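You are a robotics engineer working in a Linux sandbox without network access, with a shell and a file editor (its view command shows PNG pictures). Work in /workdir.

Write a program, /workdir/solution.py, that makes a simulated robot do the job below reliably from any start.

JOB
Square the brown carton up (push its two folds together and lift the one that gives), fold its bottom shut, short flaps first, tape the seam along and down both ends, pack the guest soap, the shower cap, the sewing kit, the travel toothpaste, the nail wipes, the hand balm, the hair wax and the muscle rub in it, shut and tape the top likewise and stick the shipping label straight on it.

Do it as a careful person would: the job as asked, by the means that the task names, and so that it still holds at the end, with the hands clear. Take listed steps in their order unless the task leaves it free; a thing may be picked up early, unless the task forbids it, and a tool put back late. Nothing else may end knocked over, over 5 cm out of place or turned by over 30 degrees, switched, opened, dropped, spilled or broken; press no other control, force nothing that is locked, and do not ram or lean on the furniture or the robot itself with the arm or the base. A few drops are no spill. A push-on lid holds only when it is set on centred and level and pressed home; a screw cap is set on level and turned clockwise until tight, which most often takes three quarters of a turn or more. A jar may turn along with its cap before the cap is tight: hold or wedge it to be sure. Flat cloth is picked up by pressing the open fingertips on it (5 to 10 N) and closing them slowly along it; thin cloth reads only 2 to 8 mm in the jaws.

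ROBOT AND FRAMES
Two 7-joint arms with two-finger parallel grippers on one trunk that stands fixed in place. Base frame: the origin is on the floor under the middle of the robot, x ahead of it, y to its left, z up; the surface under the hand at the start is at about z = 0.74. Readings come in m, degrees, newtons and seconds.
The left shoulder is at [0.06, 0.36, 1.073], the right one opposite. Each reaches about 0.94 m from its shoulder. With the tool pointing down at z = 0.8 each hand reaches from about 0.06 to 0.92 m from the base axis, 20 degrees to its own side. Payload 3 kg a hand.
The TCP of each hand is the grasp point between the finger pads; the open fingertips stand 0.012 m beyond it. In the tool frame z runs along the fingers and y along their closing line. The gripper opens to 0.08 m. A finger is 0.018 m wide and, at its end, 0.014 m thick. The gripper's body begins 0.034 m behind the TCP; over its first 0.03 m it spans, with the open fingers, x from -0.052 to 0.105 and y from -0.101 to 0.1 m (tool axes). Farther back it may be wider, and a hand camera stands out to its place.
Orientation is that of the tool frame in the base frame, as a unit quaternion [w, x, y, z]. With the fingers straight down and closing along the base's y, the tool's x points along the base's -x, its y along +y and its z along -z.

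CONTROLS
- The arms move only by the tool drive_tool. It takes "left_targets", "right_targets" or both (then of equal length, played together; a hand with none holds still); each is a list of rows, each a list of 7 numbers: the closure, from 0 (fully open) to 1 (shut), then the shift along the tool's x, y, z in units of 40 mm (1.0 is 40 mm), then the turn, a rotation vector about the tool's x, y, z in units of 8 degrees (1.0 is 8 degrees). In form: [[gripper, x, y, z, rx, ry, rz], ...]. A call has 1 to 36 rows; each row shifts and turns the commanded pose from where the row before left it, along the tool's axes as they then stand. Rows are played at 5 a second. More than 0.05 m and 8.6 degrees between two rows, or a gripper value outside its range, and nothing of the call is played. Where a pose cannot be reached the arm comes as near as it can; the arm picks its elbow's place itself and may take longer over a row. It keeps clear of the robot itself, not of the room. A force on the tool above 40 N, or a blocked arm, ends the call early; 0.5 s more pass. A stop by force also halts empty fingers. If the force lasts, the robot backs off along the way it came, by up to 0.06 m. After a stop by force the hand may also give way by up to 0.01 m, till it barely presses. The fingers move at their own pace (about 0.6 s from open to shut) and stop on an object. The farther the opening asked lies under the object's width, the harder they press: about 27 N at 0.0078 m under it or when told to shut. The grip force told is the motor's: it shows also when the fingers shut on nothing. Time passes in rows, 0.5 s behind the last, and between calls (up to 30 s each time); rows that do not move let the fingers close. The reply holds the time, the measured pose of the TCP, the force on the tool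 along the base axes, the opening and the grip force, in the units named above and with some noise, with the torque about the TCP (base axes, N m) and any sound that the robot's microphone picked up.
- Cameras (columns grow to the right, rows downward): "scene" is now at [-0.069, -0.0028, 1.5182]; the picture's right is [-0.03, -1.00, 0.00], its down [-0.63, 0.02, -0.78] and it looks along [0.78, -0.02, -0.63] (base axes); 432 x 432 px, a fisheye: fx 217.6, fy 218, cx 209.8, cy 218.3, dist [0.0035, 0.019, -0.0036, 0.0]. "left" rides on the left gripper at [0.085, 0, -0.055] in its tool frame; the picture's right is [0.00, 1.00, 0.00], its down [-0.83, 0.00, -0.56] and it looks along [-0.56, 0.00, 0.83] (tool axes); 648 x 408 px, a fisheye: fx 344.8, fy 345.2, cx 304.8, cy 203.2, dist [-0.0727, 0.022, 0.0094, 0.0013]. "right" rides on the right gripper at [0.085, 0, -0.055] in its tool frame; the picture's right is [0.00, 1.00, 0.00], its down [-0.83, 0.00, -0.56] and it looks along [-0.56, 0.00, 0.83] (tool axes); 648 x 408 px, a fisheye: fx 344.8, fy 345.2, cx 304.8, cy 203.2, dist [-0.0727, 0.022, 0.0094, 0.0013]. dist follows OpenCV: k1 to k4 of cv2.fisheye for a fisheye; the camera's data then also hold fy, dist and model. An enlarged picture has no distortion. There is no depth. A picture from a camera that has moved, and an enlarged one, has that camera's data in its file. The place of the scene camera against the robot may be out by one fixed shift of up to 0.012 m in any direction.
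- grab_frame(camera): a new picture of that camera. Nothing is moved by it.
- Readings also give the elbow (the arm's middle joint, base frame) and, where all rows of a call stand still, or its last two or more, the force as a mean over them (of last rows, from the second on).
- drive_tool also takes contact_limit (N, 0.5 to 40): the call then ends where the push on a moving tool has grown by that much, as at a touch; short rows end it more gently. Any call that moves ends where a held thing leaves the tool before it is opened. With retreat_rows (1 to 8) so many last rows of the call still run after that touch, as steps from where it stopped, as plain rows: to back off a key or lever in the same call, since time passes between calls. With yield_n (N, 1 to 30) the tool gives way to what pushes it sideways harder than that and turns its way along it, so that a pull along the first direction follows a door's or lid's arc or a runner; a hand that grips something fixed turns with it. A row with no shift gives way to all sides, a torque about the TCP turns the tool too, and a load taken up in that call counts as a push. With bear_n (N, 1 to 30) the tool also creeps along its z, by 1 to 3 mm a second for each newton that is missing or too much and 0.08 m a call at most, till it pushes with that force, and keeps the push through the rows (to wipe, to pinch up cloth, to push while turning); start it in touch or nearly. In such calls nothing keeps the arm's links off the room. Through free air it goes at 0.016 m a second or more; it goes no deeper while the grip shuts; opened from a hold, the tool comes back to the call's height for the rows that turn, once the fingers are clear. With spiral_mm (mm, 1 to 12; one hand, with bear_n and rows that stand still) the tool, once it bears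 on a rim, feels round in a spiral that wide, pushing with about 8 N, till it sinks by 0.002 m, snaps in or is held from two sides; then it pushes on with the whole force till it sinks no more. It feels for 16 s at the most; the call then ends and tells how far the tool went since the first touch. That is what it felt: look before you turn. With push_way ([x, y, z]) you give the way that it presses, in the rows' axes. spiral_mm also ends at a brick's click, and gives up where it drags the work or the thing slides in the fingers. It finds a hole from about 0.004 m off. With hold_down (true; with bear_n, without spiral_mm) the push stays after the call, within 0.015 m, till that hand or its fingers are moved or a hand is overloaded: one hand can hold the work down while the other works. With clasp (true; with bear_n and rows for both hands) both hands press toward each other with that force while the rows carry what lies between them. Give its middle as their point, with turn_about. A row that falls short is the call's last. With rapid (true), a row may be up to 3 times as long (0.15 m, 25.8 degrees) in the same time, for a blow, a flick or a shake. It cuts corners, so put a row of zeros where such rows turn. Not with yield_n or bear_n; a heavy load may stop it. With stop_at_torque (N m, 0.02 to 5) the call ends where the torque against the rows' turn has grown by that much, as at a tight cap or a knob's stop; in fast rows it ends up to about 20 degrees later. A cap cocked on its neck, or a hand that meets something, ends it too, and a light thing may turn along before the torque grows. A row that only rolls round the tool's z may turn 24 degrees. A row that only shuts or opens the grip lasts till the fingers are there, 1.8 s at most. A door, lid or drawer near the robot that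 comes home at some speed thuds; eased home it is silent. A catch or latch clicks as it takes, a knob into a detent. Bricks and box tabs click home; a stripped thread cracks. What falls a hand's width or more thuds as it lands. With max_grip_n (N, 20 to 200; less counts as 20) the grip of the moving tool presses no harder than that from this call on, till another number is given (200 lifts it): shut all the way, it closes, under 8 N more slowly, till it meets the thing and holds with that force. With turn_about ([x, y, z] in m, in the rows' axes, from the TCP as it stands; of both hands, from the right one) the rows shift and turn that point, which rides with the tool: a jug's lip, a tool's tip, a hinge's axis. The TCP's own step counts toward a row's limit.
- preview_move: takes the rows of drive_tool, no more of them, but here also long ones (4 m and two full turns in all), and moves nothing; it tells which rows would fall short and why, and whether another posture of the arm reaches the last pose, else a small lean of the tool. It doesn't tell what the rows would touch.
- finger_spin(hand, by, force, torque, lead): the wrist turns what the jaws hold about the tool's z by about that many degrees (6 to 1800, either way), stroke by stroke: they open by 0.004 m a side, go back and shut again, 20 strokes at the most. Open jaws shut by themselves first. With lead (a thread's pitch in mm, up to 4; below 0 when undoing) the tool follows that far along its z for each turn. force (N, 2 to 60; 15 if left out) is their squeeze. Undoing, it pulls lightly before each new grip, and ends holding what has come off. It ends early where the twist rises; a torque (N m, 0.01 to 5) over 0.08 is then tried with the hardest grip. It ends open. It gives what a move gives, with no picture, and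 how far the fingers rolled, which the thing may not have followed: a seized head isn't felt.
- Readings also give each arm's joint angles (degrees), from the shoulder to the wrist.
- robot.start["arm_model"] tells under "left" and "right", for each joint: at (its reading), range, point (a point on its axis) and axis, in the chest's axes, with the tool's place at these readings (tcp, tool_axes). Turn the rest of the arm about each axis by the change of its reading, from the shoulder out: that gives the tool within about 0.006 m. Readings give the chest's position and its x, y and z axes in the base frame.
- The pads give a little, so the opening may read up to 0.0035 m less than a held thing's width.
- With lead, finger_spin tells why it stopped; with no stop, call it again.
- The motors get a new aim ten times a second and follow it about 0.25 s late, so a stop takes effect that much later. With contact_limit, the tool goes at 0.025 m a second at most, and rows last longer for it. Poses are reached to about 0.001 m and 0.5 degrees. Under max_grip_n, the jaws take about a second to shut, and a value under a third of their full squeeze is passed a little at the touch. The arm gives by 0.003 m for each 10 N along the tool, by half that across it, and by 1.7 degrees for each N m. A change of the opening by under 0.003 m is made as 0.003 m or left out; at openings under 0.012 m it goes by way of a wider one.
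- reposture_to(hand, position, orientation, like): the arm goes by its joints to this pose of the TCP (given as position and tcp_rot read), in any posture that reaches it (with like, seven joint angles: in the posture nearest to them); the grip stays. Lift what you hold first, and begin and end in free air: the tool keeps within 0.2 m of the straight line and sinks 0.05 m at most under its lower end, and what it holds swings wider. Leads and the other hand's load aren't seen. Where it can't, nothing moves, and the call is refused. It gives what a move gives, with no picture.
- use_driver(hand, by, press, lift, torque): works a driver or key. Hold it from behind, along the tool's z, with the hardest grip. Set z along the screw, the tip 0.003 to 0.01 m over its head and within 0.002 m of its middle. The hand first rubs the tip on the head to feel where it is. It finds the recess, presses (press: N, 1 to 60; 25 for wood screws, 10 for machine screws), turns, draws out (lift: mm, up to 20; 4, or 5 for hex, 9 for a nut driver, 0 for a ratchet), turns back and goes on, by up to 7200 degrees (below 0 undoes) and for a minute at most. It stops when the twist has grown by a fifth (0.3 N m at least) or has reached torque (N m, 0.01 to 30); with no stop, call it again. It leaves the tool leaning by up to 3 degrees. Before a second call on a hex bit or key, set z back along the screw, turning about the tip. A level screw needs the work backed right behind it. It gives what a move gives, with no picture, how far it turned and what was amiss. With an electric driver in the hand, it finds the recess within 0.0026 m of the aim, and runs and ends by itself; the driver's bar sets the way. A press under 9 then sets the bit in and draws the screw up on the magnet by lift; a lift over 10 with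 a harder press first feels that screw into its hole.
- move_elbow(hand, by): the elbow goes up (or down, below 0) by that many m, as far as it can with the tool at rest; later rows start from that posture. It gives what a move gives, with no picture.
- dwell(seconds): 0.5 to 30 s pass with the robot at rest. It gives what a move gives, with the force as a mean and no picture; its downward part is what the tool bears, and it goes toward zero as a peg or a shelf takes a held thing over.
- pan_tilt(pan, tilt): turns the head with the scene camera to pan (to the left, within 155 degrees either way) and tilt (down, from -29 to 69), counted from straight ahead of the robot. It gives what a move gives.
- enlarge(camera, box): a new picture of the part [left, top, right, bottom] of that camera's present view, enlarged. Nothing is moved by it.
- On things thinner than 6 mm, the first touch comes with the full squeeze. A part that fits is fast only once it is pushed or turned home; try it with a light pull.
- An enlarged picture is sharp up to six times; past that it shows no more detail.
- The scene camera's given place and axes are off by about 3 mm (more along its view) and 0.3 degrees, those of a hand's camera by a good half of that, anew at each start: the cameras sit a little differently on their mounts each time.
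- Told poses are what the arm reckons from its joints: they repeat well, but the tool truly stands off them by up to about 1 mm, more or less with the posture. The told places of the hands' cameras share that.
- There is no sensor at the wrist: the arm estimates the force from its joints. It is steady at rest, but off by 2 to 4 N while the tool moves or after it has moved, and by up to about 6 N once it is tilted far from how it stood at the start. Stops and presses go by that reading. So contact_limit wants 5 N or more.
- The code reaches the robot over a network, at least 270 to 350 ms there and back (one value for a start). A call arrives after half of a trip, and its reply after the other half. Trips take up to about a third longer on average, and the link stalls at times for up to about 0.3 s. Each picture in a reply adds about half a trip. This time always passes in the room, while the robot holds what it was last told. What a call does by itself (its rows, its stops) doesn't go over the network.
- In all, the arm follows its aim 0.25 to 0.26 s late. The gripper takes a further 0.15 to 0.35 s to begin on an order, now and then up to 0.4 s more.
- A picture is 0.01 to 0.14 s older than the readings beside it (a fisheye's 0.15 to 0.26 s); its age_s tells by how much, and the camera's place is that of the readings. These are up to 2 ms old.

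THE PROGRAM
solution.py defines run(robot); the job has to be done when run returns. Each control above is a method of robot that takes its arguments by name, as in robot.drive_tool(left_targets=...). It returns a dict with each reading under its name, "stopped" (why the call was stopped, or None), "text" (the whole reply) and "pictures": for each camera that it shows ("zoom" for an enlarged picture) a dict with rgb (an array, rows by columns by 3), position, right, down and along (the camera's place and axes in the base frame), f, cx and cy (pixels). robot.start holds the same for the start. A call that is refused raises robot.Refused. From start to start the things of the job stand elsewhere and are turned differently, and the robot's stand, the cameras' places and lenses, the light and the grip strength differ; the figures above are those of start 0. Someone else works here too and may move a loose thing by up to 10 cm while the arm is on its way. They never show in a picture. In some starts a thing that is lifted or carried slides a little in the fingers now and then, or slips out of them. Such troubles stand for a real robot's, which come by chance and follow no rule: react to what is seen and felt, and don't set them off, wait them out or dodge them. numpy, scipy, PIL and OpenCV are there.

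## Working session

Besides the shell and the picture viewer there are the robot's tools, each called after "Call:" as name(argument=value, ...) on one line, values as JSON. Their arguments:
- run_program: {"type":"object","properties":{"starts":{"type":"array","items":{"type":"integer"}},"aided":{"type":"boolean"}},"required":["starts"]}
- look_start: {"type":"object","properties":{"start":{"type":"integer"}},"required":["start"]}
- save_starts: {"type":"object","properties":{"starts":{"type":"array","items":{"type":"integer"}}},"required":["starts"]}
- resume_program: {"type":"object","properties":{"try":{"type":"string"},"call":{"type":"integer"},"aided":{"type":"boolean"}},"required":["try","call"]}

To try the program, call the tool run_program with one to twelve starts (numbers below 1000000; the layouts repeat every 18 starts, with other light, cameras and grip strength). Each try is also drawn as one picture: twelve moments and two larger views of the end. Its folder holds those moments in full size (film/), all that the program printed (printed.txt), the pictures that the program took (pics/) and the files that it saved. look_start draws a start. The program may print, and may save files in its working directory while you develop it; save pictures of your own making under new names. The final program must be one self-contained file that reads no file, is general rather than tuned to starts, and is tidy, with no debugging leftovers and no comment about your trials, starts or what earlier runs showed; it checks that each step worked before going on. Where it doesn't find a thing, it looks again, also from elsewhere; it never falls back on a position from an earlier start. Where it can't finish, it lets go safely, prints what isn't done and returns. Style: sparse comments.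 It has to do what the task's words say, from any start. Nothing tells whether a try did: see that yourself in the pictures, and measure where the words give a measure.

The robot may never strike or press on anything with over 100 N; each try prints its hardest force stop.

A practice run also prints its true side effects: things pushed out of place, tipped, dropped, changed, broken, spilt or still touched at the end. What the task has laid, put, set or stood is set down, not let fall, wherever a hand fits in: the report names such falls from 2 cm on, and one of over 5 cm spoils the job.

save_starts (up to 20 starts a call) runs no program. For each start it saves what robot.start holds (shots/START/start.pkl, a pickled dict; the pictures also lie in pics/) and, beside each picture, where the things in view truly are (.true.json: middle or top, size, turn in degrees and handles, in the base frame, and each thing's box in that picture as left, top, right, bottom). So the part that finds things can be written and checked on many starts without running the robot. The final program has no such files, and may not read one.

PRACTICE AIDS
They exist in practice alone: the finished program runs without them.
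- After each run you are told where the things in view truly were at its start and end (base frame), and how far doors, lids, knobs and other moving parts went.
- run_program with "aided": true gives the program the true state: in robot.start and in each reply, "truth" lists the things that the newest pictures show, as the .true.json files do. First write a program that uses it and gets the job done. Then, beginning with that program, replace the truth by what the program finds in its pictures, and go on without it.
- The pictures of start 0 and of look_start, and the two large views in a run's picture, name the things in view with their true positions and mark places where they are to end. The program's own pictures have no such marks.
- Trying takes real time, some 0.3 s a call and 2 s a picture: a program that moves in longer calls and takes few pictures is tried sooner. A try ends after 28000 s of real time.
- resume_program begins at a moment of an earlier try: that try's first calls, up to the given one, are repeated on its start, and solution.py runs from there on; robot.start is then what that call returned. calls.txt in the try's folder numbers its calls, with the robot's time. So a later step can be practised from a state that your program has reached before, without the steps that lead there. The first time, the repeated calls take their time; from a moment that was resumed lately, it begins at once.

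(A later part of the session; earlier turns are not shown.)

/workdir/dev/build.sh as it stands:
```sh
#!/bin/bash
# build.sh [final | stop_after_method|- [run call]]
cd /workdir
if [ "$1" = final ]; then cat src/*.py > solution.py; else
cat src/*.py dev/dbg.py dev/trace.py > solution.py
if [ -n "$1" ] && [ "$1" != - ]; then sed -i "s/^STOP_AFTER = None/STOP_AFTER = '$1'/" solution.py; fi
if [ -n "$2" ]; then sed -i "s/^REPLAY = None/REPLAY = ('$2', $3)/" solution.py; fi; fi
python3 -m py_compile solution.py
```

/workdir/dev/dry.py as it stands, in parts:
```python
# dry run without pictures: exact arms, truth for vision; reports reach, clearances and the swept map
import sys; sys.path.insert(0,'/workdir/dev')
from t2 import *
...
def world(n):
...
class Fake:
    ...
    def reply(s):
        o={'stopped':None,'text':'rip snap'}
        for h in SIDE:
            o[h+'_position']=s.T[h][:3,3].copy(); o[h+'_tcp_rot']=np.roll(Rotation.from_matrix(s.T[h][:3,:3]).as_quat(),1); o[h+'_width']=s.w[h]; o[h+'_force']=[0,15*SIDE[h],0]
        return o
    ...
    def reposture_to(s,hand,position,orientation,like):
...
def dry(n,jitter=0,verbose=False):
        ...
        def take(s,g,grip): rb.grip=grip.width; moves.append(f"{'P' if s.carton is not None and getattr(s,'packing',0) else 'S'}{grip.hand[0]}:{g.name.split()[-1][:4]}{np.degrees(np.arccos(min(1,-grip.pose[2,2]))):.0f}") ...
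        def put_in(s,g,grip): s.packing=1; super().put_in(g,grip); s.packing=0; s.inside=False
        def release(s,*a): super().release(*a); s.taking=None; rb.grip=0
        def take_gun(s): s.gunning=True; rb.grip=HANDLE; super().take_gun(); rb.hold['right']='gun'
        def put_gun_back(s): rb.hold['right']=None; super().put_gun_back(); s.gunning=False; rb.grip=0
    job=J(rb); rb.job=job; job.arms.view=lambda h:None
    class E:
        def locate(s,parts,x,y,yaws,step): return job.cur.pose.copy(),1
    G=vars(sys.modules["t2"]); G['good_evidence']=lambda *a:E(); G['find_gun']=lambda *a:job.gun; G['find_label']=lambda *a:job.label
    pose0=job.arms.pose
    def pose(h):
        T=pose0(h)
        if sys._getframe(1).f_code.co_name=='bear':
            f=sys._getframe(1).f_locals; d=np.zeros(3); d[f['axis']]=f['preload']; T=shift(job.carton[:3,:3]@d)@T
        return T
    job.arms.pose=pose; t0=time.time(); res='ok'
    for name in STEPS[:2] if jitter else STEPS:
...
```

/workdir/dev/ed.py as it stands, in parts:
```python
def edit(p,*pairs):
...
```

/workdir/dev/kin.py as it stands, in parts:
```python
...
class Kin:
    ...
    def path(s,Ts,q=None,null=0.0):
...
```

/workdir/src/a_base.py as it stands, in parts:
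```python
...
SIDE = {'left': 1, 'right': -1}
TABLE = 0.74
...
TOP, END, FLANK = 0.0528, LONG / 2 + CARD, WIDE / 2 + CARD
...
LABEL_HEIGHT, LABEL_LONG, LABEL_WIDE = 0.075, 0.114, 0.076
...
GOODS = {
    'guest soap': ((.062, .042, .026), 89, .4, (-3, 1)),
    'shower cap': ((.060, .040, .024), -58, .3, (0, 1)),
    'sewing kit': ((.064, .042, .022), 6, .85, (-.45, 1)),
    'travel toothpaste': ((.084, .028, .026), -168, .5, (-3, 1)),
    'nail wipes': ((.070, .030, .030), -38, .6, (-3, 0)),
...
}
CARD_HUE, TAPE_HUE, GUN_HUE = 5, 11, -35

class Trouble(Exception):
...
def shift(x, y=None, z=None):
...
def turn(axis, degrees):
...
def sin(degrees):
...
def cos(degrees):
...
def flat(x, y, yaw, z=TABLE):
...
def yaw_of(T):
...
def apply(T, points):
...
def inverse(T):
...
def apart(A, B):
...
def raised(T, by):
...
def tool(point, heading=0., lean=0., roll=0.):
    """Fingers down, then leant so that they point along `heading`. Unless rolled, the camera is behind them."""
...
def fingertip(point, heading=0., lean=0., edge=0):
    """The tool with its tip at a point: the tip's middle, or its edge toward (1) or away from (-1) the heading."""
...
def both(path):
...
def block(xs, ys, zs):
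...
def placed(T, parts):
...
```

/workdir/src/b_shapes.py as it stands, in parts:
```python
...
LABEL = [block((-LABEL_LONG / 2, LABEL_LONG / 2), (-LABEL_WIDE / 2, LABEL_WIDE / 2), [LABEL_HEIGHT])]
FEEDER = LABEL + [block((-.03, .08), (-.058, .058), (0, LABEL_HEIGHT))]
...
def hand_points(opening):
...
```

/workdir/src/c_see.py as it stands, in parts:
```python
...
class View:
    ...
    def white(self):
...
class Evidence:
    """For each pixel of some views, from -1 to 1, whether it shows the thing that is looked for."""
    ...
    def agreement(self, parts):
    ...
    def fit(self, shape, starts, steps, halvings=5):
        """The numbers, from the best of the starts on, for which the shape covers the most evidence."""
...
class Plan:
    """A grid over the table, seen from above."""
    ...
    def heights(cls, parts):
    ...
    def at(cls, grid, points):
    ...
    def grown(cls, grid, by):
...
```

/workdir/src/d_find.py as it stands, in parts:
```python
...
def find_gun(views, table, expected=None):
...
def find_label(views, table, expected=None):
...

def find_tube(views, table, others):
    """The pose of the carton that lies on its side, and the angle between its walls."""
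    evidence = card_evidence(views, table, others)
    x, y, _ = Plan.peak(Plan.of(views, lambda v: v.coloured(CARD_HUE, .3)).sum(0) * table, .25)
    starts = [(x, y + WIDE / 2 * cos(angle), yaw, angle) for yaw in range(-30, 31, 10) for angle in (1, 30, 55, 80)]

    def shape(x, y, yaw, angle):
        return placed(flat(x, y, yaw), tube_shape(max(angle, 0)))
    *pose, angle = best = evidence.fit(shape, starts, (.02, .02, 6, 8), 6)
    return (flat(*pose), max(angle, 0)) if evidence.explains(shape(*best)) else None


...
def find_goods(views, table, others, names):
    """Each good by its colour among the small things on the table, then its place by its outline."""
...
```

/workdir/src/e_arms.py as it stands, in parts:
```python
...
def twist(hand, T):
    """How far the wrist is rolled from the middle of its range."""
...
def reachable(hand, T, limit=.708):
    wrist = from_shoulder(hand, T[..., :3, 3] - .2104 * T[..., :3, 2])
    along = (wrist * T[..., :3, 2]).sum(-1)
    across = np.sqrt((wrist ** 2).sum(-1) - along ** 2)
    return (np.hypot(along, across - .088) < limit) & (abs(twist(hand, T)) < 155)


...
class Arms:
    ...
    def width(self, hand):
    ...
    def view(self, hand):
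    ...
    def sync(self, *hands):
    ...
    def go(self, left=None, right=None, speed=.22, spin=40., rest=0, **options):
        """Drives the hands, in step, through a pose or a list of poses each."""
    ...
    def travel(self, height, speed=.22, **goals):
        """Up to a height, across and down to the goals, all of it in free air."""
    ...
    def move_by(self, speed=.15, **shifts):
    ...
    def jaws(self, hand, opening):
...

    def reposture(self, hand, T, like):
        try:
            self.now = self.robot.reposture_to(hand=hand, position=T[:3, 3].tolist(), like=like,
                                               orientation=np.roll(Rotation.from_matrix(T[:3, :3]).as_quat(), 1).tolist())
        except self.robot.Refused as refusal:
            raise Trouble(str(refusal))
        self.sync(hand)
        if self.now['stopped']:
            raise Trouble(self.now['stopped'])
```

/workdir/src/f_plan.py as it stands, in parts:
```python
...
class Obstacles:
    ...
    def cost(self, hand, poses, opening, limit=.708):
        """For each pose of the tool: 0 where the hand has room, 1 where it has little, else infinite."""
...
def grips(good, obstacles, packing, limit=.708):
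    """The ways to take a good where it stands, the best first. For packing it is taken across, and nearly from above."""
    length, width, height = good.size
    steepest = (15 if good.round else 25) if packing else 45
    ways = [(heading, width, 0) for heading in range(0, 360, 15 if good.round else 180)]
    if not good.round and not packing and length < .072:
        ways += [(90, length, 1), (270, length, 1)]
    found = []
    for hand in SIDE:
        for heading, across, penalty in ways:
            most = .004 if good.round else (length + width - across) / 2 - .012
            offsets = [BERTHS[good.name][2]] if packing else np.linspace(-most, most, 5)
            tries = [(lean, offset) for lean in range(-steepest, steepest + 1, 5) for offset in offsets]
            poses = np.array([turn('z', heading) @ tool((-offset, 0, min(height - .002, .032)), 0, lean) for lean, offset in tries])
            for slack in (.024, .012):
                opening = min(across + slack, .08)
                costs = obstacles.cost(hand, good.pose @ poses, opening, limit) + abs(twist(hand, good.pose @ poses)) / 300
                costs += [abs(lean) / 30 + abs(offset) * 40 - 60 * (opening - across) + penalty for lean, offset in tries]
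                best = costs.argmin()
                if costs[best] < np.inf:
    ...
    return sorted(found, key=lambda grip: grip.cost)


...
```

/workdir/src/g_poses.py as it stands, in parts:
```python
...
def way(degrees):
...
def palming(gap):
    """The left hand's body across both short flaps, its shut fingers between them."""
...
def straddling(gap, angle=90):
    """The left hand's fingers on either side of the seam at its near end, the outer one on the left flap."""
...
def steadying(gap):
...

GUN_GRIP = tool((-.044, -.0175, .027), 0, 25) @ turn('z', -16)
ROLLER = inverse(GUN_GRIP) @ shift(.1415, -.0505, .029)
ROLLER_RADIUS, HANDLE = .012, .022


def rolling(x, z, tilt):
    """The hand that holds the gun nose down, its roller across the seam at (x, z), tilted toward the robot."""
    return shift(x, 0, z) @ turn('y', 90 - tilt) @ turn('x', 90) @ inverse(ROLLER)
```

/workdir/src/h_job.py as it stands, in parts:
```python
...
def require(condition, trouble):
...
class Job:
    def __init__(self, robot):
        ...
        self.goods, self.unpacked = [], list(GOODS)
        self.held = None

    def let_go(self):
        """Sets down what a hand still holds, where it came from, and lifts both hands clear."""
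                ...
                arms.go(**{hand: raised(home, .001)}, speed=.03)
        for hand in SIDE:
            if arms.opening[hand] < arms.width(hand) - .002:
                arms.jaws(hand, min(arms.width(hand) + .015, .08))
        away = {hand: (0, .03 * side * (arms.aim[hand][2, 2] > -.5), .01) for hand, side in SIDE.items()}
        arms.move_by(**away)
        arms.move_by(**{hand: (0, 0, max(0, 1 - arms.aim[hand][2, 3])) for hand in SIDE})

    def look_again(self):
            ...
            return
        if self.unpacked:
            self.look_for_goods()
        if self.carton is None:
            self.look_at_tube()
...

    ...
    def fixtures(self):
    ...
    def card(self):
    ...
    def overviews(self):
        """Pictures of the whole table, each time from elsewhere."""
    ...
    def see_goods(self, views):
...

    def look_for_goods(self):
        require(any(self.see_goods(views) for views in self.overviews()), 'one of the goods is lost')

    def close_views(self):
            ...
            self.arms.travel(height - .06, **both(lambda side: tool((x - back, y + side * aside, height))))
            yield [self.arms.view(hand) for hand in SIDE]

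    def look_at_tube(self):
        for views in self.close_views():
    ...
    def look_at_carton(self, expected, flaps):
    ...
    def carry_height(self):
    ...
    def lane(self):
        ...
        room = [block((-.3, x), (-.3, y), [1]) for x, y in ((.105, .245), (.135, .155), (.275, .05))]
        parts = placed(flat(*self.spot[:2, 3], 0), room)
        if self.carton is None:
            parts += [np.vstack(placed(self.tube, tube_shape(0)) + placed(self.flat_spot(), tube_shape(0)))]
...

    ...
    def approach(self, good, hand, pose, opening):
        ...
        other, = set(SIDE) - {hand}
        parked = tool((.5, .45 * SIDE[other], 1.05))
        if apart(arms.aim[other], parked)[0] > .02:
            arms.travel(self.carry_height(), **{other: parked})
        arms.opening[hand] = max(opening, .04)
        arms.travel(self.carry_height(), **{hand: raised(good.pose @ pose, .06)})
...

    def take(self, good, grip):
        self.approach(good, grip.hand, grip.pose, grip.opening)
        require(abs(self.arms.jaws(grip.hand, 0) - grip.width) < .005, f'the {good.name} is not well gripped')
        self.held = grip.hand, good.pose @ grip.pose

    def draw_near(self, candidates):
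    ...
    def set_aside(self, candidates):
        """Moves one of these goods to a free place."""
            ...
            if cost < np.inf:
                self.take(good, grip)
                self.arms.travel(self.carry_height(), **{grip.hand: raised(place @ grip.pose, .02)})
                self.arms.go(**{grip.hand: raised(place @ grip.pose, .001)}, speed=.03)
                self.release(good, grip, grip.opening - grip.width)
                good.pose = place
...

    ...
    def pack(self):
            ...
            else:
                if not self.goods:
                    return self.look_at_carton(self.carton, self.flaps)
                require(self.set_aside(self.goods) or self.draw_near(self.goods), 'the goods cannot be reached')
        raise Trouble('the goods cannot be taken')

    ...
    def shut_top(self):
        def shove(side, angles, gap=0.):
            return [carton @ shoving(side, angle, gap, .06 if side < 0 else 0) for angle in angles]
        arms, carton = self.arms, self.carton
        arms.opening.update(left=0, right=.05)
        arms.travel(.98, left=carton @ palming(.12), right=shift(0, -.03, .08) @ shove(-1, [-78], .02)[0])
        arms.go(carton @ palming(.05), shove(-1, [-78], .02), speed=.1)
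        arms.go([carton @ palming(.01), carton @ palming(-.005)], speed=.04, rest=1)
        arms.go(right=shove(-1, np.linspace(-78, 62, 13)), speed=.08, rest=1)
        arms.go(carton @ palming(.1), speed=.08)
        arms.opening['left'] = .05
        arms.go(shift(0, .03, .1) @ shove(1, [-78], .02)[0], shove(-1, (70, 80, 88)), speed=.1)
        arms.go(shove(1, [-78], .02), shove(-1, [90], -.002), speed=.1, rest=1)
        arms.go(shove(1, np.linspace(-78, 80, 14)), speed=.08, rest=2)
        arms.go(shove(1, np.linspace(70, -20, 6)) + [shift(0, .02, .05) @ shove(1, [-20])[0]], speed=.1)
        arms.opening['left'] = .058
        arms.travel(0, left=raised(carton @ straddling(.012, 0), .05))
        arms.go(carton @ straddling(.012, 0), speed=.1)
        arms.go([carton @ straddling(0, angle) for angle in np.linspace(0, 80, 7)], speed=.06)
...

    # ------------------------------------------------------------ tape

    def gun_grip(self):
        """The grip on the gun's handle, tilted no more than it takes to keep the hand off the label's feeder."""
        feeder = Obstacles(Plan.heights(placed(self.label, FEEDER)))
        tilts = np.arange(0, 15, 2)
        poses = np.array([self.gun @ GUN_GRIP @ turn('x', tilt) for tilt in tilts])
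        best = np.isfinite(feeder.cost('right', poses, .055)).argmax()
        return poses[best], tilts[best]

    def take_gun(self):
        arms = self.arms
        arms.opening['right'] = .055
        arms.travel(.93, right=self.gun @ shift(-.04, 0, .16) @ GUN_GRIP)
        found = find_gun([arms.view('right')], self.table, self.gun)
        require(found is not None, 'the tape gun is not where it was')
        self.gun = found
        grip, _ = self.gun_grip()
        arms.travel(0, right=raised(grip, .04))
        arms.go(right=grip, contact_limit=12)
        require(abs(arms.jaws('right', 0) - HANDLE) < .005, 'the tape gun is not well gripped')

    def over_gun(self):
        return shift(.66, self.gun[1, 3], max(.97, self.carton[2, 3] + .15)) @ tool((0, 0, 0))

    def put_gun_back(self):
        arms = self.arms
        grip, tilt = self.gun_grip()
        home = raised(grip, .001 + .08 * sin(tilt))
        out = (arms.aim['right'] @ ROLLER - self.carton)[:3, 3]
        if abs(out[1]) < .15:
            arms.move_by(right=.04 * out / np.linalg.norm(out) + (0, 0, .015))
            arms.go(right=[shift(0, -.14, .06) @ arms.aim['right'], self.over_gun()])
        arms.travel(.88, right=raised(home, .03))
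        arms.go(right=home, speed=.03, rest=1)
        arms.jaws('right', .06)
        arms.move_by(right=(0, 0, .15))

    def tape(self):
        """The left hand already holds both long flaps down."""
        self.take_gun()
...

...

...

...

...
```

```bash
cd /workdir; cat dev/ed.py; cat > /tmp/e1.py <<'P'
import sys; sys.path.insert(0,'/workdir/dev')
from ed import edit
edit('/workdir/src/g_poses.py',
('''GUN_GRIP = tool((-.044, -.0175, .027), 0, 25) @ turn('z', -16)
ROLLER = inverse(GUN_GRIP) @ shift(.1415, -.0505, .029)
''','''# Leant and skewed, so that the handle's tail lies against the hand's camera and the gun cannot twist in the jaws.
GUN_GRIP = tool((-.044, -.0175, .027), 0, 25) @ turn('z', -16)
ROLLER = inverse(GUN_GRIP) @ shift(.1415, -.0505, .025)
'''),
('''def rolling(x, z, tilt):
    """The hand that holds the gun nose down, its roller across the seam at (x, z), tilted toward the robot."""
    return shift(x, 0, z) @ turn('y', 90 - tilt) @ turn('x', 90) @ inverse(ROLLER)
''','''def rolling(x, z, tilt):
    """The gun's roller across the seam at (x, z), the gun nose down and tilted toward the robot."""
    return shift(x, 0, z) @ turn('y', 90 - tilt) @ turn('x', 90)


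def pinching(back):
    """Fingers above and below the label's overhang, in the feeder's frame."""
    return tool((-.031, 0, LABEL_HEIGHT + .001), 0, 56, 90) @ shift(0, 0, -.0195 - back)


def laying(slope, x, z):
    return LABEL_PLACE @ tool((x, 0, z), 0, 90 - slope, 90)


def pinning(x, y, gap):
    return LABEL_PLACE @ fingertip((x, y, gap), -90, 45, -1)
'''))
edit('/workdir/src/a_base.py',
('CARD_HUE, TAPE_HUE, GUN_HUE = 5, 11, -35','CARD_HUE, GUN_HUE = 5, -35'))
edit('/workdir/src/g_poses.py',
('ROLLER_RADIUS, HANDLE = .012, .022\n','ROLLER_RADIUS, HANDLE, TAIL = .012, .022, .056\nLABEL_PLACE = shift(0, -.036, TOP)\n'))
edit('/workdir/src/e_arms.py',
('''    return (np.hypot(along, across - .088) < limit) & (abs(twist(hand, T)) < 155)''',
'''    cramped = (across < .31) & (np.hypot(along, across) < .62)
    return (np.hypot(along, across - .088) < limit) & (abs(twist(hand, T)) < 155) & ~cramped'''))
s=open('/workdir/src/e_arms.py').read()
s=s[:s.index('    def reposture(')]+'''    def wound(self, hand):
        return abs(self.now[hand + '_joint angles'][2])

    def unwind(self, hand):
        """Turns the upper arm back to its middle while the tool keeps its pose, if there is a way."""
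        q, T = self.now[hand + '_joint angles'], self.aim[hand]
        try:
            self.now = self.robot.reposture_to(
                hand=hand, position=T[:3, 3].tolist(), like=[q[0] + q[2], -15, 0, q[3], 0, q[5], q[6]],
                orientation=np.roll(Rotation.from_matrix(T[:3, :3]).as_quat(), 1).tolist())
        except self.robot.Refused:
            return
        self.sync(hand)
'''
open('/workdir/src/e_arms.py','w').write(s)
edit('/workdir/src/f_plan.py',
('''    found = []
    for hand in SIDE:
        for heading, across, penalty in ways:''','''    level = min(max(height + .002, .026) if packing else height - .002, .032)
    found = []
    for hand in SIDE:
        for heading, across, penalty in ways:'''),
("tool((-offset, 0, min(height - .002, .032)), 0, lean)","tool((-offset, 0, level), 0, lean)"))
edit('/workdir/src/d_find.py',
('''def find_tube(views''','''def find_stuck_label(views, place):
    """How far the label is turned from the place where it should stick, if it is there."""
    def shape(x, y, yaw):
        return placed(place @ flat(x, y, yaw, -LABEL_HEIGHT), LABEL)
    evidence = Evidence(views, lambda v: 2. * v.white() - 1)
    best = evidence.fit(shape, [(0, 0, 0)], (.008, .008, 6))
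    return best[2] if evidence.agreement(shape(*best)) > .2 else None


def find_tube(views'''))

s=open('/workdir/src/h_job.py').read()
a=s.index('    # ------------------------------------------------------------ tape')
s=s[:a]+'''    # ------------------------------------------------------------ tape

    def gun_grip(self):
        """The grip on the gun's handle, tilted no more than it takes to keep the hand off the label's feeder."""
        feeder = Obstacles(Plan.heights(placed(self.label, FEEDER)))
        handle, tilts = shift(0, -.0175, .03), np.arange(0, 15, 2)
        poses = np.array([self.gun @ handle @ turn('x', -tilt) @ inverse(handle) @ GUN_GRIP for tilt in tilts])
        best = np.isfinite(feeder.cost('right', poses, .055) + feeder.cost('right', poses @ turn('z', -8), .055)).argmax()
        return poses[best], tilts[best]

    def take_gun(self):
        arms = self.arms
        for _ in range(4):
            arms.opening['right'] = .055
            arms.travel(.93, right=self.gun @ shift(-.04, 0, .16) @ GUN_GRIP)
            found = find_gun([arms.view('right')], self.table, self.gun)
            require(found is not None, 'the tape gun is not where it was')
            moved, self.gun = apart(found, self.gun)[0] > .015, found
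            if moved:
                continue
            grip, _ = self.gun_grip()
            arms.travel(0, right=raised(grip @ turn('z', -8), .05))
            try:
                arms.go(right=grip @ turn('z', -8), contact_limit=12)
                arms.go(right=grip, rest=1)
                require(abs(arms.jaws('right', 0) - HANDLE) < .005, 'the tape gun is not well gripped')
                return arms.go(right=[raised(grip, .1), self.over_gun()], speed=.15)
            except Trouble:
                arms.jaws('right', .055)
        raise Trouble('the tape gun cannot be taken')

    def over_gun(self):
        return shift(.7, self.gun[1, 3], max(.94, self.carton[2, 3] + .12)) @ GUN_GRIP

    def put_gun_back(self):
        arms = self.arms
        grip, tilt = self.gun_grip()
        home = raised(grip, .002 + .08 * sin(tilt))
        out = (arms.aim['right'] @ ROLLER - self.carton)[:3, 3]
        if abs(out[1]) < .15:
            arms.move_by(right=.04 * out / np.linalg.norm(out) + (0, 0, .015))
            arms.go(right=[shift(0, -.14, .06) @ arms.aim['right'], self.over_gun()])
        arms.travel(.88, right=raised(home, .03))
        arms.go(right=home, speed=.03, rest=1)
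        arms.jaws('right', .055)
        arms.go(right=[home @ turn('z', -8), raised(home, .15) @ turn('z', -8)], speed=.15, spin=20)

    def tape(self):
        """The left hand already holds both long flaps down."""
        self.take_gun()
        try:
            self.roll_tape()
        finally:
            if self.arms.width('right') > .015:
                self.put_gun_back()
        self.arms.move_by(left=(0, .02, .06))
        self.look_at_carton(self.carton, np.full(4, 90))
        require(min(self.flaps) > 70, 'the tape does not hold the flaps')

    def roll_tape(self):
        """Up the far end, along the seam and down the near end, where the blade cuts it."""
        arms, r, low, on_top = self.arms, ROLLER_RADIUS, TOP - TAIL, TOP + ROLLER_RADIUS - .005
        roller = ROLLER.copy()

        def holding(*point):
            return self.carton @ rolling(*point) @ inverse(roller)

        def roll(*points, **options):
            arms.go(right=[holding(*point) for point in points], **{'speed': .03, **options})

        def bear(point, normal, preload):
            """Corrects the roller's place in the hand until the carton holds it back by the preload."""
            normal = self.carton[:3, :3] @ normal
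            for _ in range(7):
                roll(point, speed=.02, rest=1)
                missing = preload - normal @ ((arms.pose('right') - arms.aim['right']) @ roller)[:3, 3]
                if abs(missing) < .001:
                    return
                roller[:3, 3] += normal @ arms.aim['right'][:3, :3] * np.clip(1.3 * missing, -.006, .006)
            require(abs(missing) < .003, 'the tape gun does not meet the carton')

        above = holding(END + .025, TOP + .05, 0)
        arms.go(right=[shift(0, -.15, 0) @ above, above], rest=1)
        arms.sync('right')
        for preload in (.006, .0075, .009):
            roll((END + .025, low, 0), speed=.1)
            bear((END + r - .011, low, 0), (1, 0, 0), preload)
            arms.said = ''
            roll((END + r - .011, TOP - .015, 0))
            if 'heard: rip' in arms.said:
                break
            roll((END + .025, TOP - .015, 0))
        else:
            raise Trouble('the tape does not stick to the far end')
        roll((END + r - .011, TOP + r, 0), (END - .005, TOP + r + .003, 0), (END - .01, TOP + r + .003, 0))
        bear((END - .018, on_top, 0), (0, 0, 1), .0042)
        roll((END - .04, on_top, 0))
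        arms.go([self.carton @ straddling(.014), self.carton @ steadying(.01)])
        arms.go(self.carton @ steadying(-.004), speed=.03)
        roll((0, on_top, 5), (.015 - END, on_top, 10), speed=.04)
        roll(*[(.015 * (1 - share) - END, on_top, 10 + 50 * share) for share in np.linspace(0, 1, 6)], speed=.08, spin=20)
        roll(*[(-END - (r - .003) * sin(angle), TOP + (r - .005) * cos(angle), 60) for angle in (0, 30, 60, 90)])
        bear((.005 - END - r, TOP - .008, 60), (-1, 0, 0), .0035)
        roll((.005 - END - r, low, 60), rest=1)
        roll((-.005 - END - r, low, 60), (-.005 - END - r, low + .025, 55), (-.002 - END - r, low + .025, 45), spin=15)
        arms.said = ''
        for deeper in np.arange(0, .011, .002):
            roll((deeper - END - r, low + .025, 40), spin=15, rest=2)
            if 'snap' in arms.said:
                break

    # ------------------------------------------------------------ the label

    def take_label(self):
        """The hand tilts and rolls by way of poses that keep the wrist within its range."""
        arms = self.arms
        arms.opening['right'] = .05
        arms.travel(.98, left=tool((.55, .35, 1)), right=self.label @ tool((-.05, 0, LABEL_HEIGHT + .14), 0, 14))
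        found = find_label([arms.view('right')], self.table, self.label)
        require(found is not None, 'the label is not where it was')
        self.label = found
        lifted = found @ shift(-.03, 0, .12) @ pinching(0)
        point, heading = lifted[:3, 3], yaw_of(found) + 25
        tilting = [tool((.6, -.4, 1.02), -70), tool((.65, point[1], 1), heading, 30, 90), tool(point, heading, 56, 90), lifted]
        arms.travel(0, right=tilting[0])
        arms.go(right=tilting[1:] + [raised(found @ pinching(.05), .07)])
        arms.go(right=found @ pinching(.04), speed=.1, rest=1)
        arms.go(right=found @ pinching(0), speed=.04)
        arms.jaws('right', 0)
        arms.go(right=[found @ shift(-.01, 0, .02) @ pinching(0), lifted], speed=.05)
        arms.go(right=tilting[2::-1], speed=.15)

    def stick_label(self):
        def lay(*steps, **options):
            arms.go(right=[carton @ laying(*step) for step in steps], **options)

        arms, carton, upright = self.arms, self.carton, tool((.6, -.3, 1.02), 150)
        self.take_label()
        arms.travel(0, right=upright)
        lay((35, -.011, .14), rest=1)
        arms.sync('right')
        arms.opening['left'] = .052
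        arms.travel(0, left=shift(0, .1, 0) @ carton @ pinning(.0725, .025, .05))
        lay((35, -.011, .085), (35, -.014, .072), (42, -.026, .056), (50, -.035, .038), (58, -.038, .022), speed=.04, spin=15)
        arms.go(carton @ pinning(.0725, .025, .012), speed=.1)
        arms.go(carton @ pinning(.0725, .025, -.005), speed=.03, rest=1)
        arms.jaws('right', .012)
        lay((58, -.044, .021), (58, -.056, .021), (58, -.064, .022), (58, -.08, .025), speed=.02)
        arms.go(right=[carton @ laying(58, -.1, .08), shift(0, -.2, .06) @ carton @ laying(58, -.1, .08), upright])
        arms.move_by(left=(0, 0, .015))
        arms.opening['left'] = .042
        for x in (.021, .007, -.007, -.021):
            arms.go(carton @ pinning(x, .005, .008), speed=.05, rest=1)
            arms.go([carton @ pinning(x, .005, gap) for gap in (-.004, -.0045)], speed=.03, rest=1)
            arms.go(carton @ pinning(x, .005, .008), speed=.05)
        arms.move_by(left=(0, .1, .1))
        views = self.look_at_carton(carton, self.flaps)
        askew = find_stuck_label(views, self.carton @ LABEL_PLACE)
        require(askew is not None, 'the label is not on the carton')
        if abs(askew) > 10:
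            print(f'The label sticks {abs(askew):.0f} degrees askew.')
'''
open('/workdir/src/h_job.py','w').write(s)
edit('/workdir/src/h_job.py',
('''        if self.unpacked:
            self.look_for_goods()
''','''        self.look_around()
'''),
('''    def look_for_goods(self):
        require(any(self.see_goods(views) for views in self.overviews()), 'one of the goods is lost')
''','''    def look_around(self):
        """Finds the gun and the goods anew; one that has vanished over the open carton has fallen into it."""
        for views in self.overviews():
            gun = find_gun(views, self.table, self.gun)
            self.gun = self.gun if gun is None else gun
            if self.see_goods(views):
                return
        self.unpacked = [name for name in self.unpacked if name != self.inbound]
        require(self.see_goods(views), 'one of the goods is lost')
'''),
('''        self.held = None

    def let_go''','''        self.held = self.inbound = None

    def let_go'''),
('''            yield [self.arms.view(hand) for hand in SIDE]

    def look_at_tube''','''            for hand in SIDE:
                if self.arms.wound(hand) > 15:
                    self.arms.unwind(hand)
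            yield [self.arms.view(hand) for hand in SIDE]

    def look_at_tube'''),
('''        parts = placed(flat(*self.spot[:2, 3], 0), room)
''','''        parts = placed(flat(*self.spot[:2, 3], 0), room) + [apply(self.gun, block((-.2, .05), (-.14, .11), [1]))]
'''),
('''        parked = tool((.5, .45 * SIDE[other], 1.05))
        if apart(arms.aim[other], parked)[0] > .02:
            arms.travel(self.carry_height(), **{other: parked})
''','''        parked = both(lambda side: tool((.5, .45 * side, 1.05)))
        if apart(arms.aim[other], parked[other])[0] > .02:
            arms.travel(self.carry_height(), **{other: parked[other]})
        if arms.wound(hand) > 45:
            arms.travel(self.carry_height(), **{hand: tool((.5, .25 * SIDE[hand], 1.08))})
            arms.unwind(hand)
'''),
("parked = both(lambda side: tool((.5, .45 * side, 1.05)))","parked = tool((.5, .45 * SIDE[other], 1.05))"),
("apart(arms.aim[other], parked[other])[0]","apart(arms.aim[other], parked)[0]"),
("**{other: parked[other]}","**{other: parked}"),
('''        require(abs(self.arms.jaws(grip.hand, 0) - grip.width) < .005, f'the {good.name} is not well gripped')
''','''        width = self.arms.jaws(grip.hand, 0)
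        require(min(good.size) - .005 < width < grip.opening - .003, f'the {good.name} is not well gripped')
'''),
('''        self.take(good, grip)
        self.arms.travel(self.carry_height(), **{grip.hand: raised(berth, self.carry_height() - berth[2, 3])})
''','''        self.take(good, grip)
        self.inbound = good.name
        self.arms.travel(self.carry_height(), **{grip.hand: raised(berth, self.carry_height() - berth[2, 3])})
'''),
('''                if not self.goods:
                    return self.look_at_carton(self.carton, self.flaps)
                require(self.set_aside(self.goods) or self.draw_near(self.goods), 'the goods cannot be reached')
''','''                if self.goods:
                    require(self.set_aside(self.goods) or self.draw_near(self.goods), 'the goods cannot be reached')
                    continue
                self.look_at_carton(self.carton, self.flaps)
                self.goods = find_goods(next(self.overviews()), self.table, self.fixtures() + self.card(), GOODS)
                self.unpacked = [good.name for good in self.goods]
                if not self.goods:
                    return
'''),
('''        arms, carton = self.arms, self.carton
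        arms.opening.update(left=0, right=.05)
        arms.travel(.98, left=carton @ palming(.12), right=shift(0, -.03, .08) @ shove(-1, [-78], .02)[0])
        arms.go(carton @ palming(.05), shove(-1, [-78], .02), speed=.1)
        arms.go([carton @ palming(.01), carton @ palming(-.005)], speed=.04, rest=1)
        arms.go(right=shove(-1, np.linspace(-78, 62, 13)), speed=.08, rest=1)
        arms.go(carton @ palming(.1), speed=.08)
        arms.opening['left'] = .05
        arms.go(shift(0, .03, .1) @ shove(1, [-78], .02)[0], shove(-1, (70, 80, 88)), speed=.1)
        arms.go(shove(1, [-78], .02), shove(-1, [90], -.002), speed=.1, rest=1)
        arms.go(shove(1, np.linspace(-78, 80, 14)), speed=.08, rest=2)
        arms.go(shove(1, np.linspace(70, -20, 6)) + [shift(0, .02, .05) @ shove(1, [-20])[0]], speed=.1)
''','''        arms, carton = self.arms, self.carton
        left, right = np.where(self.flaps[2:] < -10, -78, 0)
        arms.opening.update(left=0, right=.05)
        arms.travel(.98, left=carton @ palming(.14), right=shift(0, -.03, .08) @ shove(-1, [right], .02)[0])
        arms.go(right=shove(-1, [right], .02), speed=.1)
        if right < 0:
            arms.go([carton @ palming(gap) for gap in (.05, .01, -.005)], speed=.05, rest=1)
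        arms.go(right=shove(-1, np.linspace(right, 62, 13)), speed=.08, rest=1)
        arms.go(carton @ palming(.1 if right < 0 else .14), speed=.08)
        arms.opening['left'] = .05
        arms.go(shift(0, .03, .1) @ shove(1, [left], .02)[0], shove(-1, (70, 80, 88)), speed=.1)
        arms.go(shove(1, [left], .02), shove(-1, [90], -.002), speed=.1, rest=1)
        arms.go(shove(1, np.linspace(left, 80, 14)), speed=.08, rest=2)
        arms.go(shove(1, np.linspace(70, -20, 6)) + [shift(0, .02, .05) @ shove(1, [-20])[0]], speed=.1)
'''))
P
python3 /tmp/e1.py; cat > /tmp/e2.py <<'P'
import sys; sys.path.insert(0,'/workdir/dev')
from ed import edit
edit('/workdir/dev/dry.py',
("o[h+'_width']=s.w[h];","o[h+'_width']=s.w[h]; o[h+'_joint angles']=[0]*7;"),
("'text':'rip snap'","'text':'heard: rip snap'"),
("d=np.zeros(3); d[f['axis']]=f['preload']; T=shift(job.carton[:3,:3]@d)@T","T=shift(f['normal']*f['preload'])@T"),
("G['find_label']=lambda *a:job.label","G['find_label']=lambda *a:job.label; G['find_goods']=lambda *a:[]; G['find_stuck_label']=lambda *a:0"))
P
python3 /tmp/e2.py; head -20 dev/t2.py; python3 dev/dry.py 0
```

```text
def edit(p,*pairs):
    s=open('/workdir/'+p).read()
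    for a,b in pairs:
        assert a in s,a
        s=s.replace(a,b)
    open('/workdir/'+p,'w').write(s)
import sys, glob, time; sys.path.insert(0,'/workdir/dev')
from rec import *
for f in sorted(glob.glob('/workdir/src/[a-y]_*.py')): exec(compile(open(f).read(),f,'exec'))
np.set_printoptions(precision=4,suppress=True,linewidth=200)
RUNS=[f"{47 if s<22 else 48}:{s}" for s in range(18,34)]
def views(run, only=None):
    C=calls(run); out=[]; last=None
    for n,(name,kw,o) in enumerate(C):
        if 'left_position' in o: last=o
        if name=='grab_frame' and kw['camera']!='scene' and (only is None or n in only):
            h=kw['camera']; p=dict(o['pictures'][h]); p['rgb']=cv2.imread(p['rgb'])[...,::-1].copy()
            w,x,y,z=last[h+'_tcp_rot']; T=shift(last[h+'_position']); T[:3,:3]=Rotation.from_quat([x,y,z,w]).as_matrix()
            v=View(p,T,last[h+'_width']); v.n=n; v.hand=h; v.T=T; v.pic=p; out.append(v)
            t=o.get('truth') or []; v.truth={x['name']:x for x in (t['things'] if isinstance(t,dict) else t)}
    return out
def alltruth(run):
    T={}
    for name,kw,o in calls(run):
        t=o.get('truth') or []; T.update({x['name']:x for x in (t['things'] if isinstance(t,dict) else t)})
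    return T
survey 4
make_room 166
square_up 29
stand_up 25
fold_short_bottom 12
straighten 21
fold_long_bottom 16
0 shut_bottom: the tape did not stick to the far end t=320 calls=130 cpu=7 Sl:balm0 Sl:toot0 Sl:kit0 Sl:soap0 Sr:rub40 Sl:wipe20 PULLl cap Sl:cap25 {}Traceback (most recent call last):
  File "/tmp/e1.py", line 3, in <module>
    edit('/workdir/src/g_poses.py',
    ~~~~^^^^^^^^^^^^^^^^^^^^^^^^^^^
    ('''GUN_GRIP = tool((-.044, -.0175, .027), 0, 25) @ turn('z', -16)
    ^^^^^^^^^^^^^^^^^^^^^^^^^^^^^^^^^^^^^^^^^^^^^^^^^^^^^^^^^^^^^^^^^^
    ...<23 lines>...
        return LABEL_PLACE @ fingertip((x, y, gap), -90, 45, -1)
        ^^^^^^^^^^^^^^^^^^^^^^^^^^^^^^^^^^^^^^^^^^^^^^^^^^^^^^^^
    '''))
    ^^^^^
  File "/workdir/dev/ed.py", line 2, in edit
    s=open('/workdir/'+p).read()
      ~~~~^^^^^^^^^^^^^^^
FileNotFoundError: [Errno 2] No such file or directory: '/workdir//workdir/src/g_poses.py'
Traceback (most recent call last):
  File "/tmp/e2.py", line 3, in <module>
    edit('/workdir/dev/dry.py',
    ~~~~^^^^^^^^^^^^^^^^^^^^^^^
  File "/workdir/dev/ed.py", line 2, in edit
    s=open('/workdir/'+p).read()
      ~~~~^^^^^^^^^^^^^^^
FileNotFoundError: [Errno 2] No such file or directory: '/workdir//workdir/dev/dry.py'
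```

```bash
cd /workdir; cat > dev/ed.py <<'P'
import os
def edit(p,*pairs):
    p=os.path.join('/workdir',p); s=open(p).read()
    for a,b in pairs:
        assert a in s,a
        s=s.replace(a,b)
    open(p,'w').write(s)
P
cp -r src /tmp/src_before; sed -i 's/arms.go(\[carton @ pinning(x, .005, gap) for gap in (-.004, -.0045)\], /arms.go(carton @ pinning(x, .005, -.0045), /' /tmp/e1.py; python3 /tmp/e1.py; python3 /tmp/e2.py; python3 dev/dry.py 0; python3 dev/dry.py 1 2 4 8 9 11 13 14 16 17 | cut -c1-420
```

```text
survey 4
make_room 166
square_up 29
stand_up 25
fold_short_bottom 12
straighten 21
fold_long_bottom 16
shut_bottom 83
turn_over 40
splay 16
pack 172
fold_short_top 18
shut_top 114
stick_label 84
0 ok t=800 calls=324 cpu=7 Sl:balm0 Sl:toot0 Sl:kit0 Sl:soap0 Sr:rub40 Sl:wipe20 PULLl cap Sl:cap25 Pl:soap0 Pl:cap0 Pl:kit0 Pl:toot0 Pl:wipe0 Pl:balm0 Pl:wax0 Pr:rub0 {}
1 ok t=801 calls=326 cpu=7 Sl:wax0 Sl:rub0 Sl:balm0 Sl:wipe0 Sl:soap0 Sl:toot30 Sr:kit45 Sl:cap40 Pl:soap0 Pl:cap0 Pr:kit0 Pl:toot0 Pl:wipe0 Pl:balm0 Pl:wax0 Pl:rub0 {'make_room right card': (3, 0.827, -0.061, 0.752)}
2 ok t=722 calls=294 cpu=5 Sl:soap0 Sl:rub0 Sr:kit30 Sl:cap30 Pl:soap0 Pl:cap0 Pr:kit0 Pl:toot0 Pl:wipe5 Pl:balm0 Pl:wax0 Pl:rub0 {}
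4 ok t=701 calls=282 cpu=5 Sl:rub0 Sl:wax0 Sl:kit0 Pl:soap0 Pl:cap0 Pl:kit0 Pl:toot25 Pl:wipe0 Pl:balm0 Pl:wax0 Pl:rub0 {}
8 ok t=765 calls=307 cpu=6 Sl:balm0 Sl:soap0 Sl:kit10 Sl:cap40 PULLraste Sr:toot20 Pl:soap0 Pl:cap0 Pl:kit0 Pr:toot0 Pl:wipe0 Pl:balm0 Pl:wax0 Pl:rub0 {}
9 ok t=810 calls=323 cpu=6 Sl:soap0 Sl:kit0 Sl:rub10 Sl:cap40 Sl:wipe25 PULLraste Sr:toot25 Pl:soap0 Pl:cap0 Pl:kit0 Pr:toot0 Pl:wipe0 Pl:balm0 Pl:wax0 Pl:rub0 {}
11 ok t=732 calls=290 cpu=5 Sl:soap0 Sl:kit45 Sl:rub25 Pl:soap0 Pl:cap0 Pl:kit0 Pl:toot0 Pl:wipe0 Pl:balm0 Pl:wax0 Pl:rub0 {}
13 ok t=750 calls=302 cpu=6 Sl:rub0 Sl:cap0 Sl:toot15 Sr:kit45 Sl:wipe45 Pl:soap10 Pl:cap0 Pr:kit0 Pl:toot0 Pl:wipe0 Pl:balm0 Pl:wax0 Pl:rub0 {}
14 ok t=784 calls=319 cpu=8 Sl:cap0 Sl:soap0 Sl:balm0 Sl:wax25 PULLlaste Sl:toot5 PULLlipes Sl:wipe30 Pl:soap0 Pl:cap0 Pl:kit0 Pl:toot0 Pl:wipe0 Pl:balm0 Pl:wax0 Pl:rub0 {}
16 ok t=732 calls=298 cpu=7 Sl:wax0 Sl:soap0 Sl:balm0 Sl:kit40 Sl:toot45 Pl:soap0 Pl:cap0 Pl:kit0 Pl:toot0 Pl:wipe0 Pl:balm0 Pl:wax0 Pl:rub0 {'shut_bottom right feeder': (-15, 0.657, -0.494, 0.8), 'shut_top right feeder': (-15, 0.657, -0.494, 0.8)}
17 ok t=709 calls=282 cpu=4 Sl:cap5 Sl:wipe20 PULLlaste Pl:soap15 Pl:cap0 Pl:kit0 Pl:toot5 Pl:wipe0 Pl:balm0 Pl:wax0 Pl:rub0 {}
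```

```bash
cd /workdir; cat > /tmp/k3.py <<'P'
import sys; sys.path.insert(0,'/workdir/dev')
from dry import *
for n in (16,14,2,8,17,13):
    W=world(n); P=lambda t,dy=0: flat(*t['centre'][:2],t['yaw']+dy)
    gun=P(W['red tape gun']); label=P(W['shipping label'],90); print(n,W['red tape gun']['centre'],W['red tape gun']['yaw'],label[:2,3])
    H=Plan.heights(placed(label,FEEDER)); H=Plan.grown(H,.003); handle=shift(0,-.0175,.03)
    for tilt in range(0,23,2):
        T=gun@handle@turn('x',-tilt)@inverse(handle)@GUN_GRIP; o=[]
        for A in (T,T@turn('z',-8)):
            Q=apply(A,hand_points(.055)); c=Q[:,2]-TABLE-Plan.at(H,Q); i=c.argmin(); o.append((round(c.min()*1e3),hand_points(.055)[i].round(3).tolist()))
        if tilt%4==0 and n in(16,14) or tilt==0: print('  ',tilt,o)
P
python3 /tmp/k3.py
```

```text
16 [0.709, -0.387, 0.769] 1.0 [ 0.698 -0.535]
   0 [(-15, [0.02, -0.087, -0.034]), (-10, [0.02, -0.087, -0.034])]
   4 [(-9, [0.02, -0.087, -0.034]), (-4, [0.02, -0.087, -0.034])]
   8 [(-3, [0.02, -0.087, -0.034]), (1, [0.009, 0.042, 0.012])]
   12 [(0, [0.009, 0.042, 0.012]), (-1, [0.009, 0.042, 0.012])]
   16 [(-2, [0.009, 0.042, 0.012]), (-3, [0.009, 0.042, 0.012])]
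   20 [(-4, [0.009, 0.042, 0.012]), (-5, [0.009, 0.042, 0.012])]
14 [0.71, -0.35, 0.769] 1.0 [ 0.677 -0.53 ]
   0 [(8, [0.009, 0.042, 0.012]), (-8, [0.02, -0.101, -0.034])]
   4 [(5, [0.009, 0.042, 0.012]), (3, [0.009, 0.042, 0.012])]
   8 [(3, [0.009, 0.042, 0.012]), (1, [0.009, 0.042, 0.012])]
   12 [(0, [0.009, 0.042, 0.012]), (-1, [0.009, 0.042, 0.012])]
   16 [(-2, [0.009, 0.042, 0.012]), (-3, [0.009, 0.042, 0.012])]
   20 [(-4, [0.009, 0.042, 0.012]), (-5, [0.009, 0.042, 0.012])]
2 [0.732, -0.355, 0.769] -1.0 [ 0.769 -0.518]
   0 [(8, [0.009, 0.042, 0.012]), (6, [0.009, 0.042, 0.012])]
8 [0.719, -0.321, 0.769] 2.0 [ 0.795 -0.455]
   0 [(8, [0.009, 0.042, 0.012]), (6, [0.009, 0.042, 0.012])]
17 [0.72, -0.339, 0.76] 3 [ 0.795 -0.455]
   0 [(8, [0.009, 0.042, 0.012]), (6, [0.009, 0.042, 0.012])]
13 [0.709, -0.359, 0.769] 3.0 [ 0.835 -0.527]
   0 [(8, [0.009, 0.042, 0.012]), (6, [0.009, 0.042, 0.012])]
```

```bash
cd /workdir; python3 - <<'P'
import sys; sys.path.insert(0,'/workdir/dev')
from ed import edit
edit('src/h_job.py',
('''        poses = np.array([self.gun @ handle @ turn('x', -tilt) @ inverse(handle) @ GUN_GRIP for tilt in tilts])
        best = np.isfinite(feeder.cost('right', poses, .055) + feeder.cost('right', poses @ turn('z', -8), .055)).argmax()
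        return poses[best], tilts[best]
''','''        for tilt in range(0, 13, 2):
            grip = raised(self.gun, .0003 * tilt) @ handle @ turn('x', -tilt) @ inverse(handle) @ GUN_GRIP
            if feeder.cost('right', np.array([grip, grip @ turn('z', -8)]), .055).max() < np.inf:
                break
        return grip, tilt
'''),
('''        handle, tilts = shift(0, -.0175, .03), np.arange(0, 15, 2)
''','''        handle = shift(0, -.0175, .03)
'''),
("home = raised(grip, .002 + .08 * sin(tilt))","home = raised(grip, .002 + .06 * sin(tilt))"))
P
python3 dev/dry.py 16 14 | cut -c1-420; dev/build.sh
```

```text
16 ok t=732 calls=298 cpu=6 Sl:wax0 Sl:soap0 Sl:balm0 Sl:kit40 Sl:toot45 Pl:soap0 Pl:cap0 Pl:kit0 Pl:toot0 Pl:wipe0 Pl:balm0 Pl:wax0 Pl:rub0 {}
14 ok t=784 calls=319 cpu=8 Sl:cap0 Sl:soap0 Sl:balm0 Sl:wax25 PULLlaste Sl:toot5 PULLlipes Sl:wipe30 Pl:soap0 Pl:cap0 Pl:kit0 Pl:toot0 Pl:wipe0 Pl:balm0 Pl:wax0 Pl:rub0 {}
```

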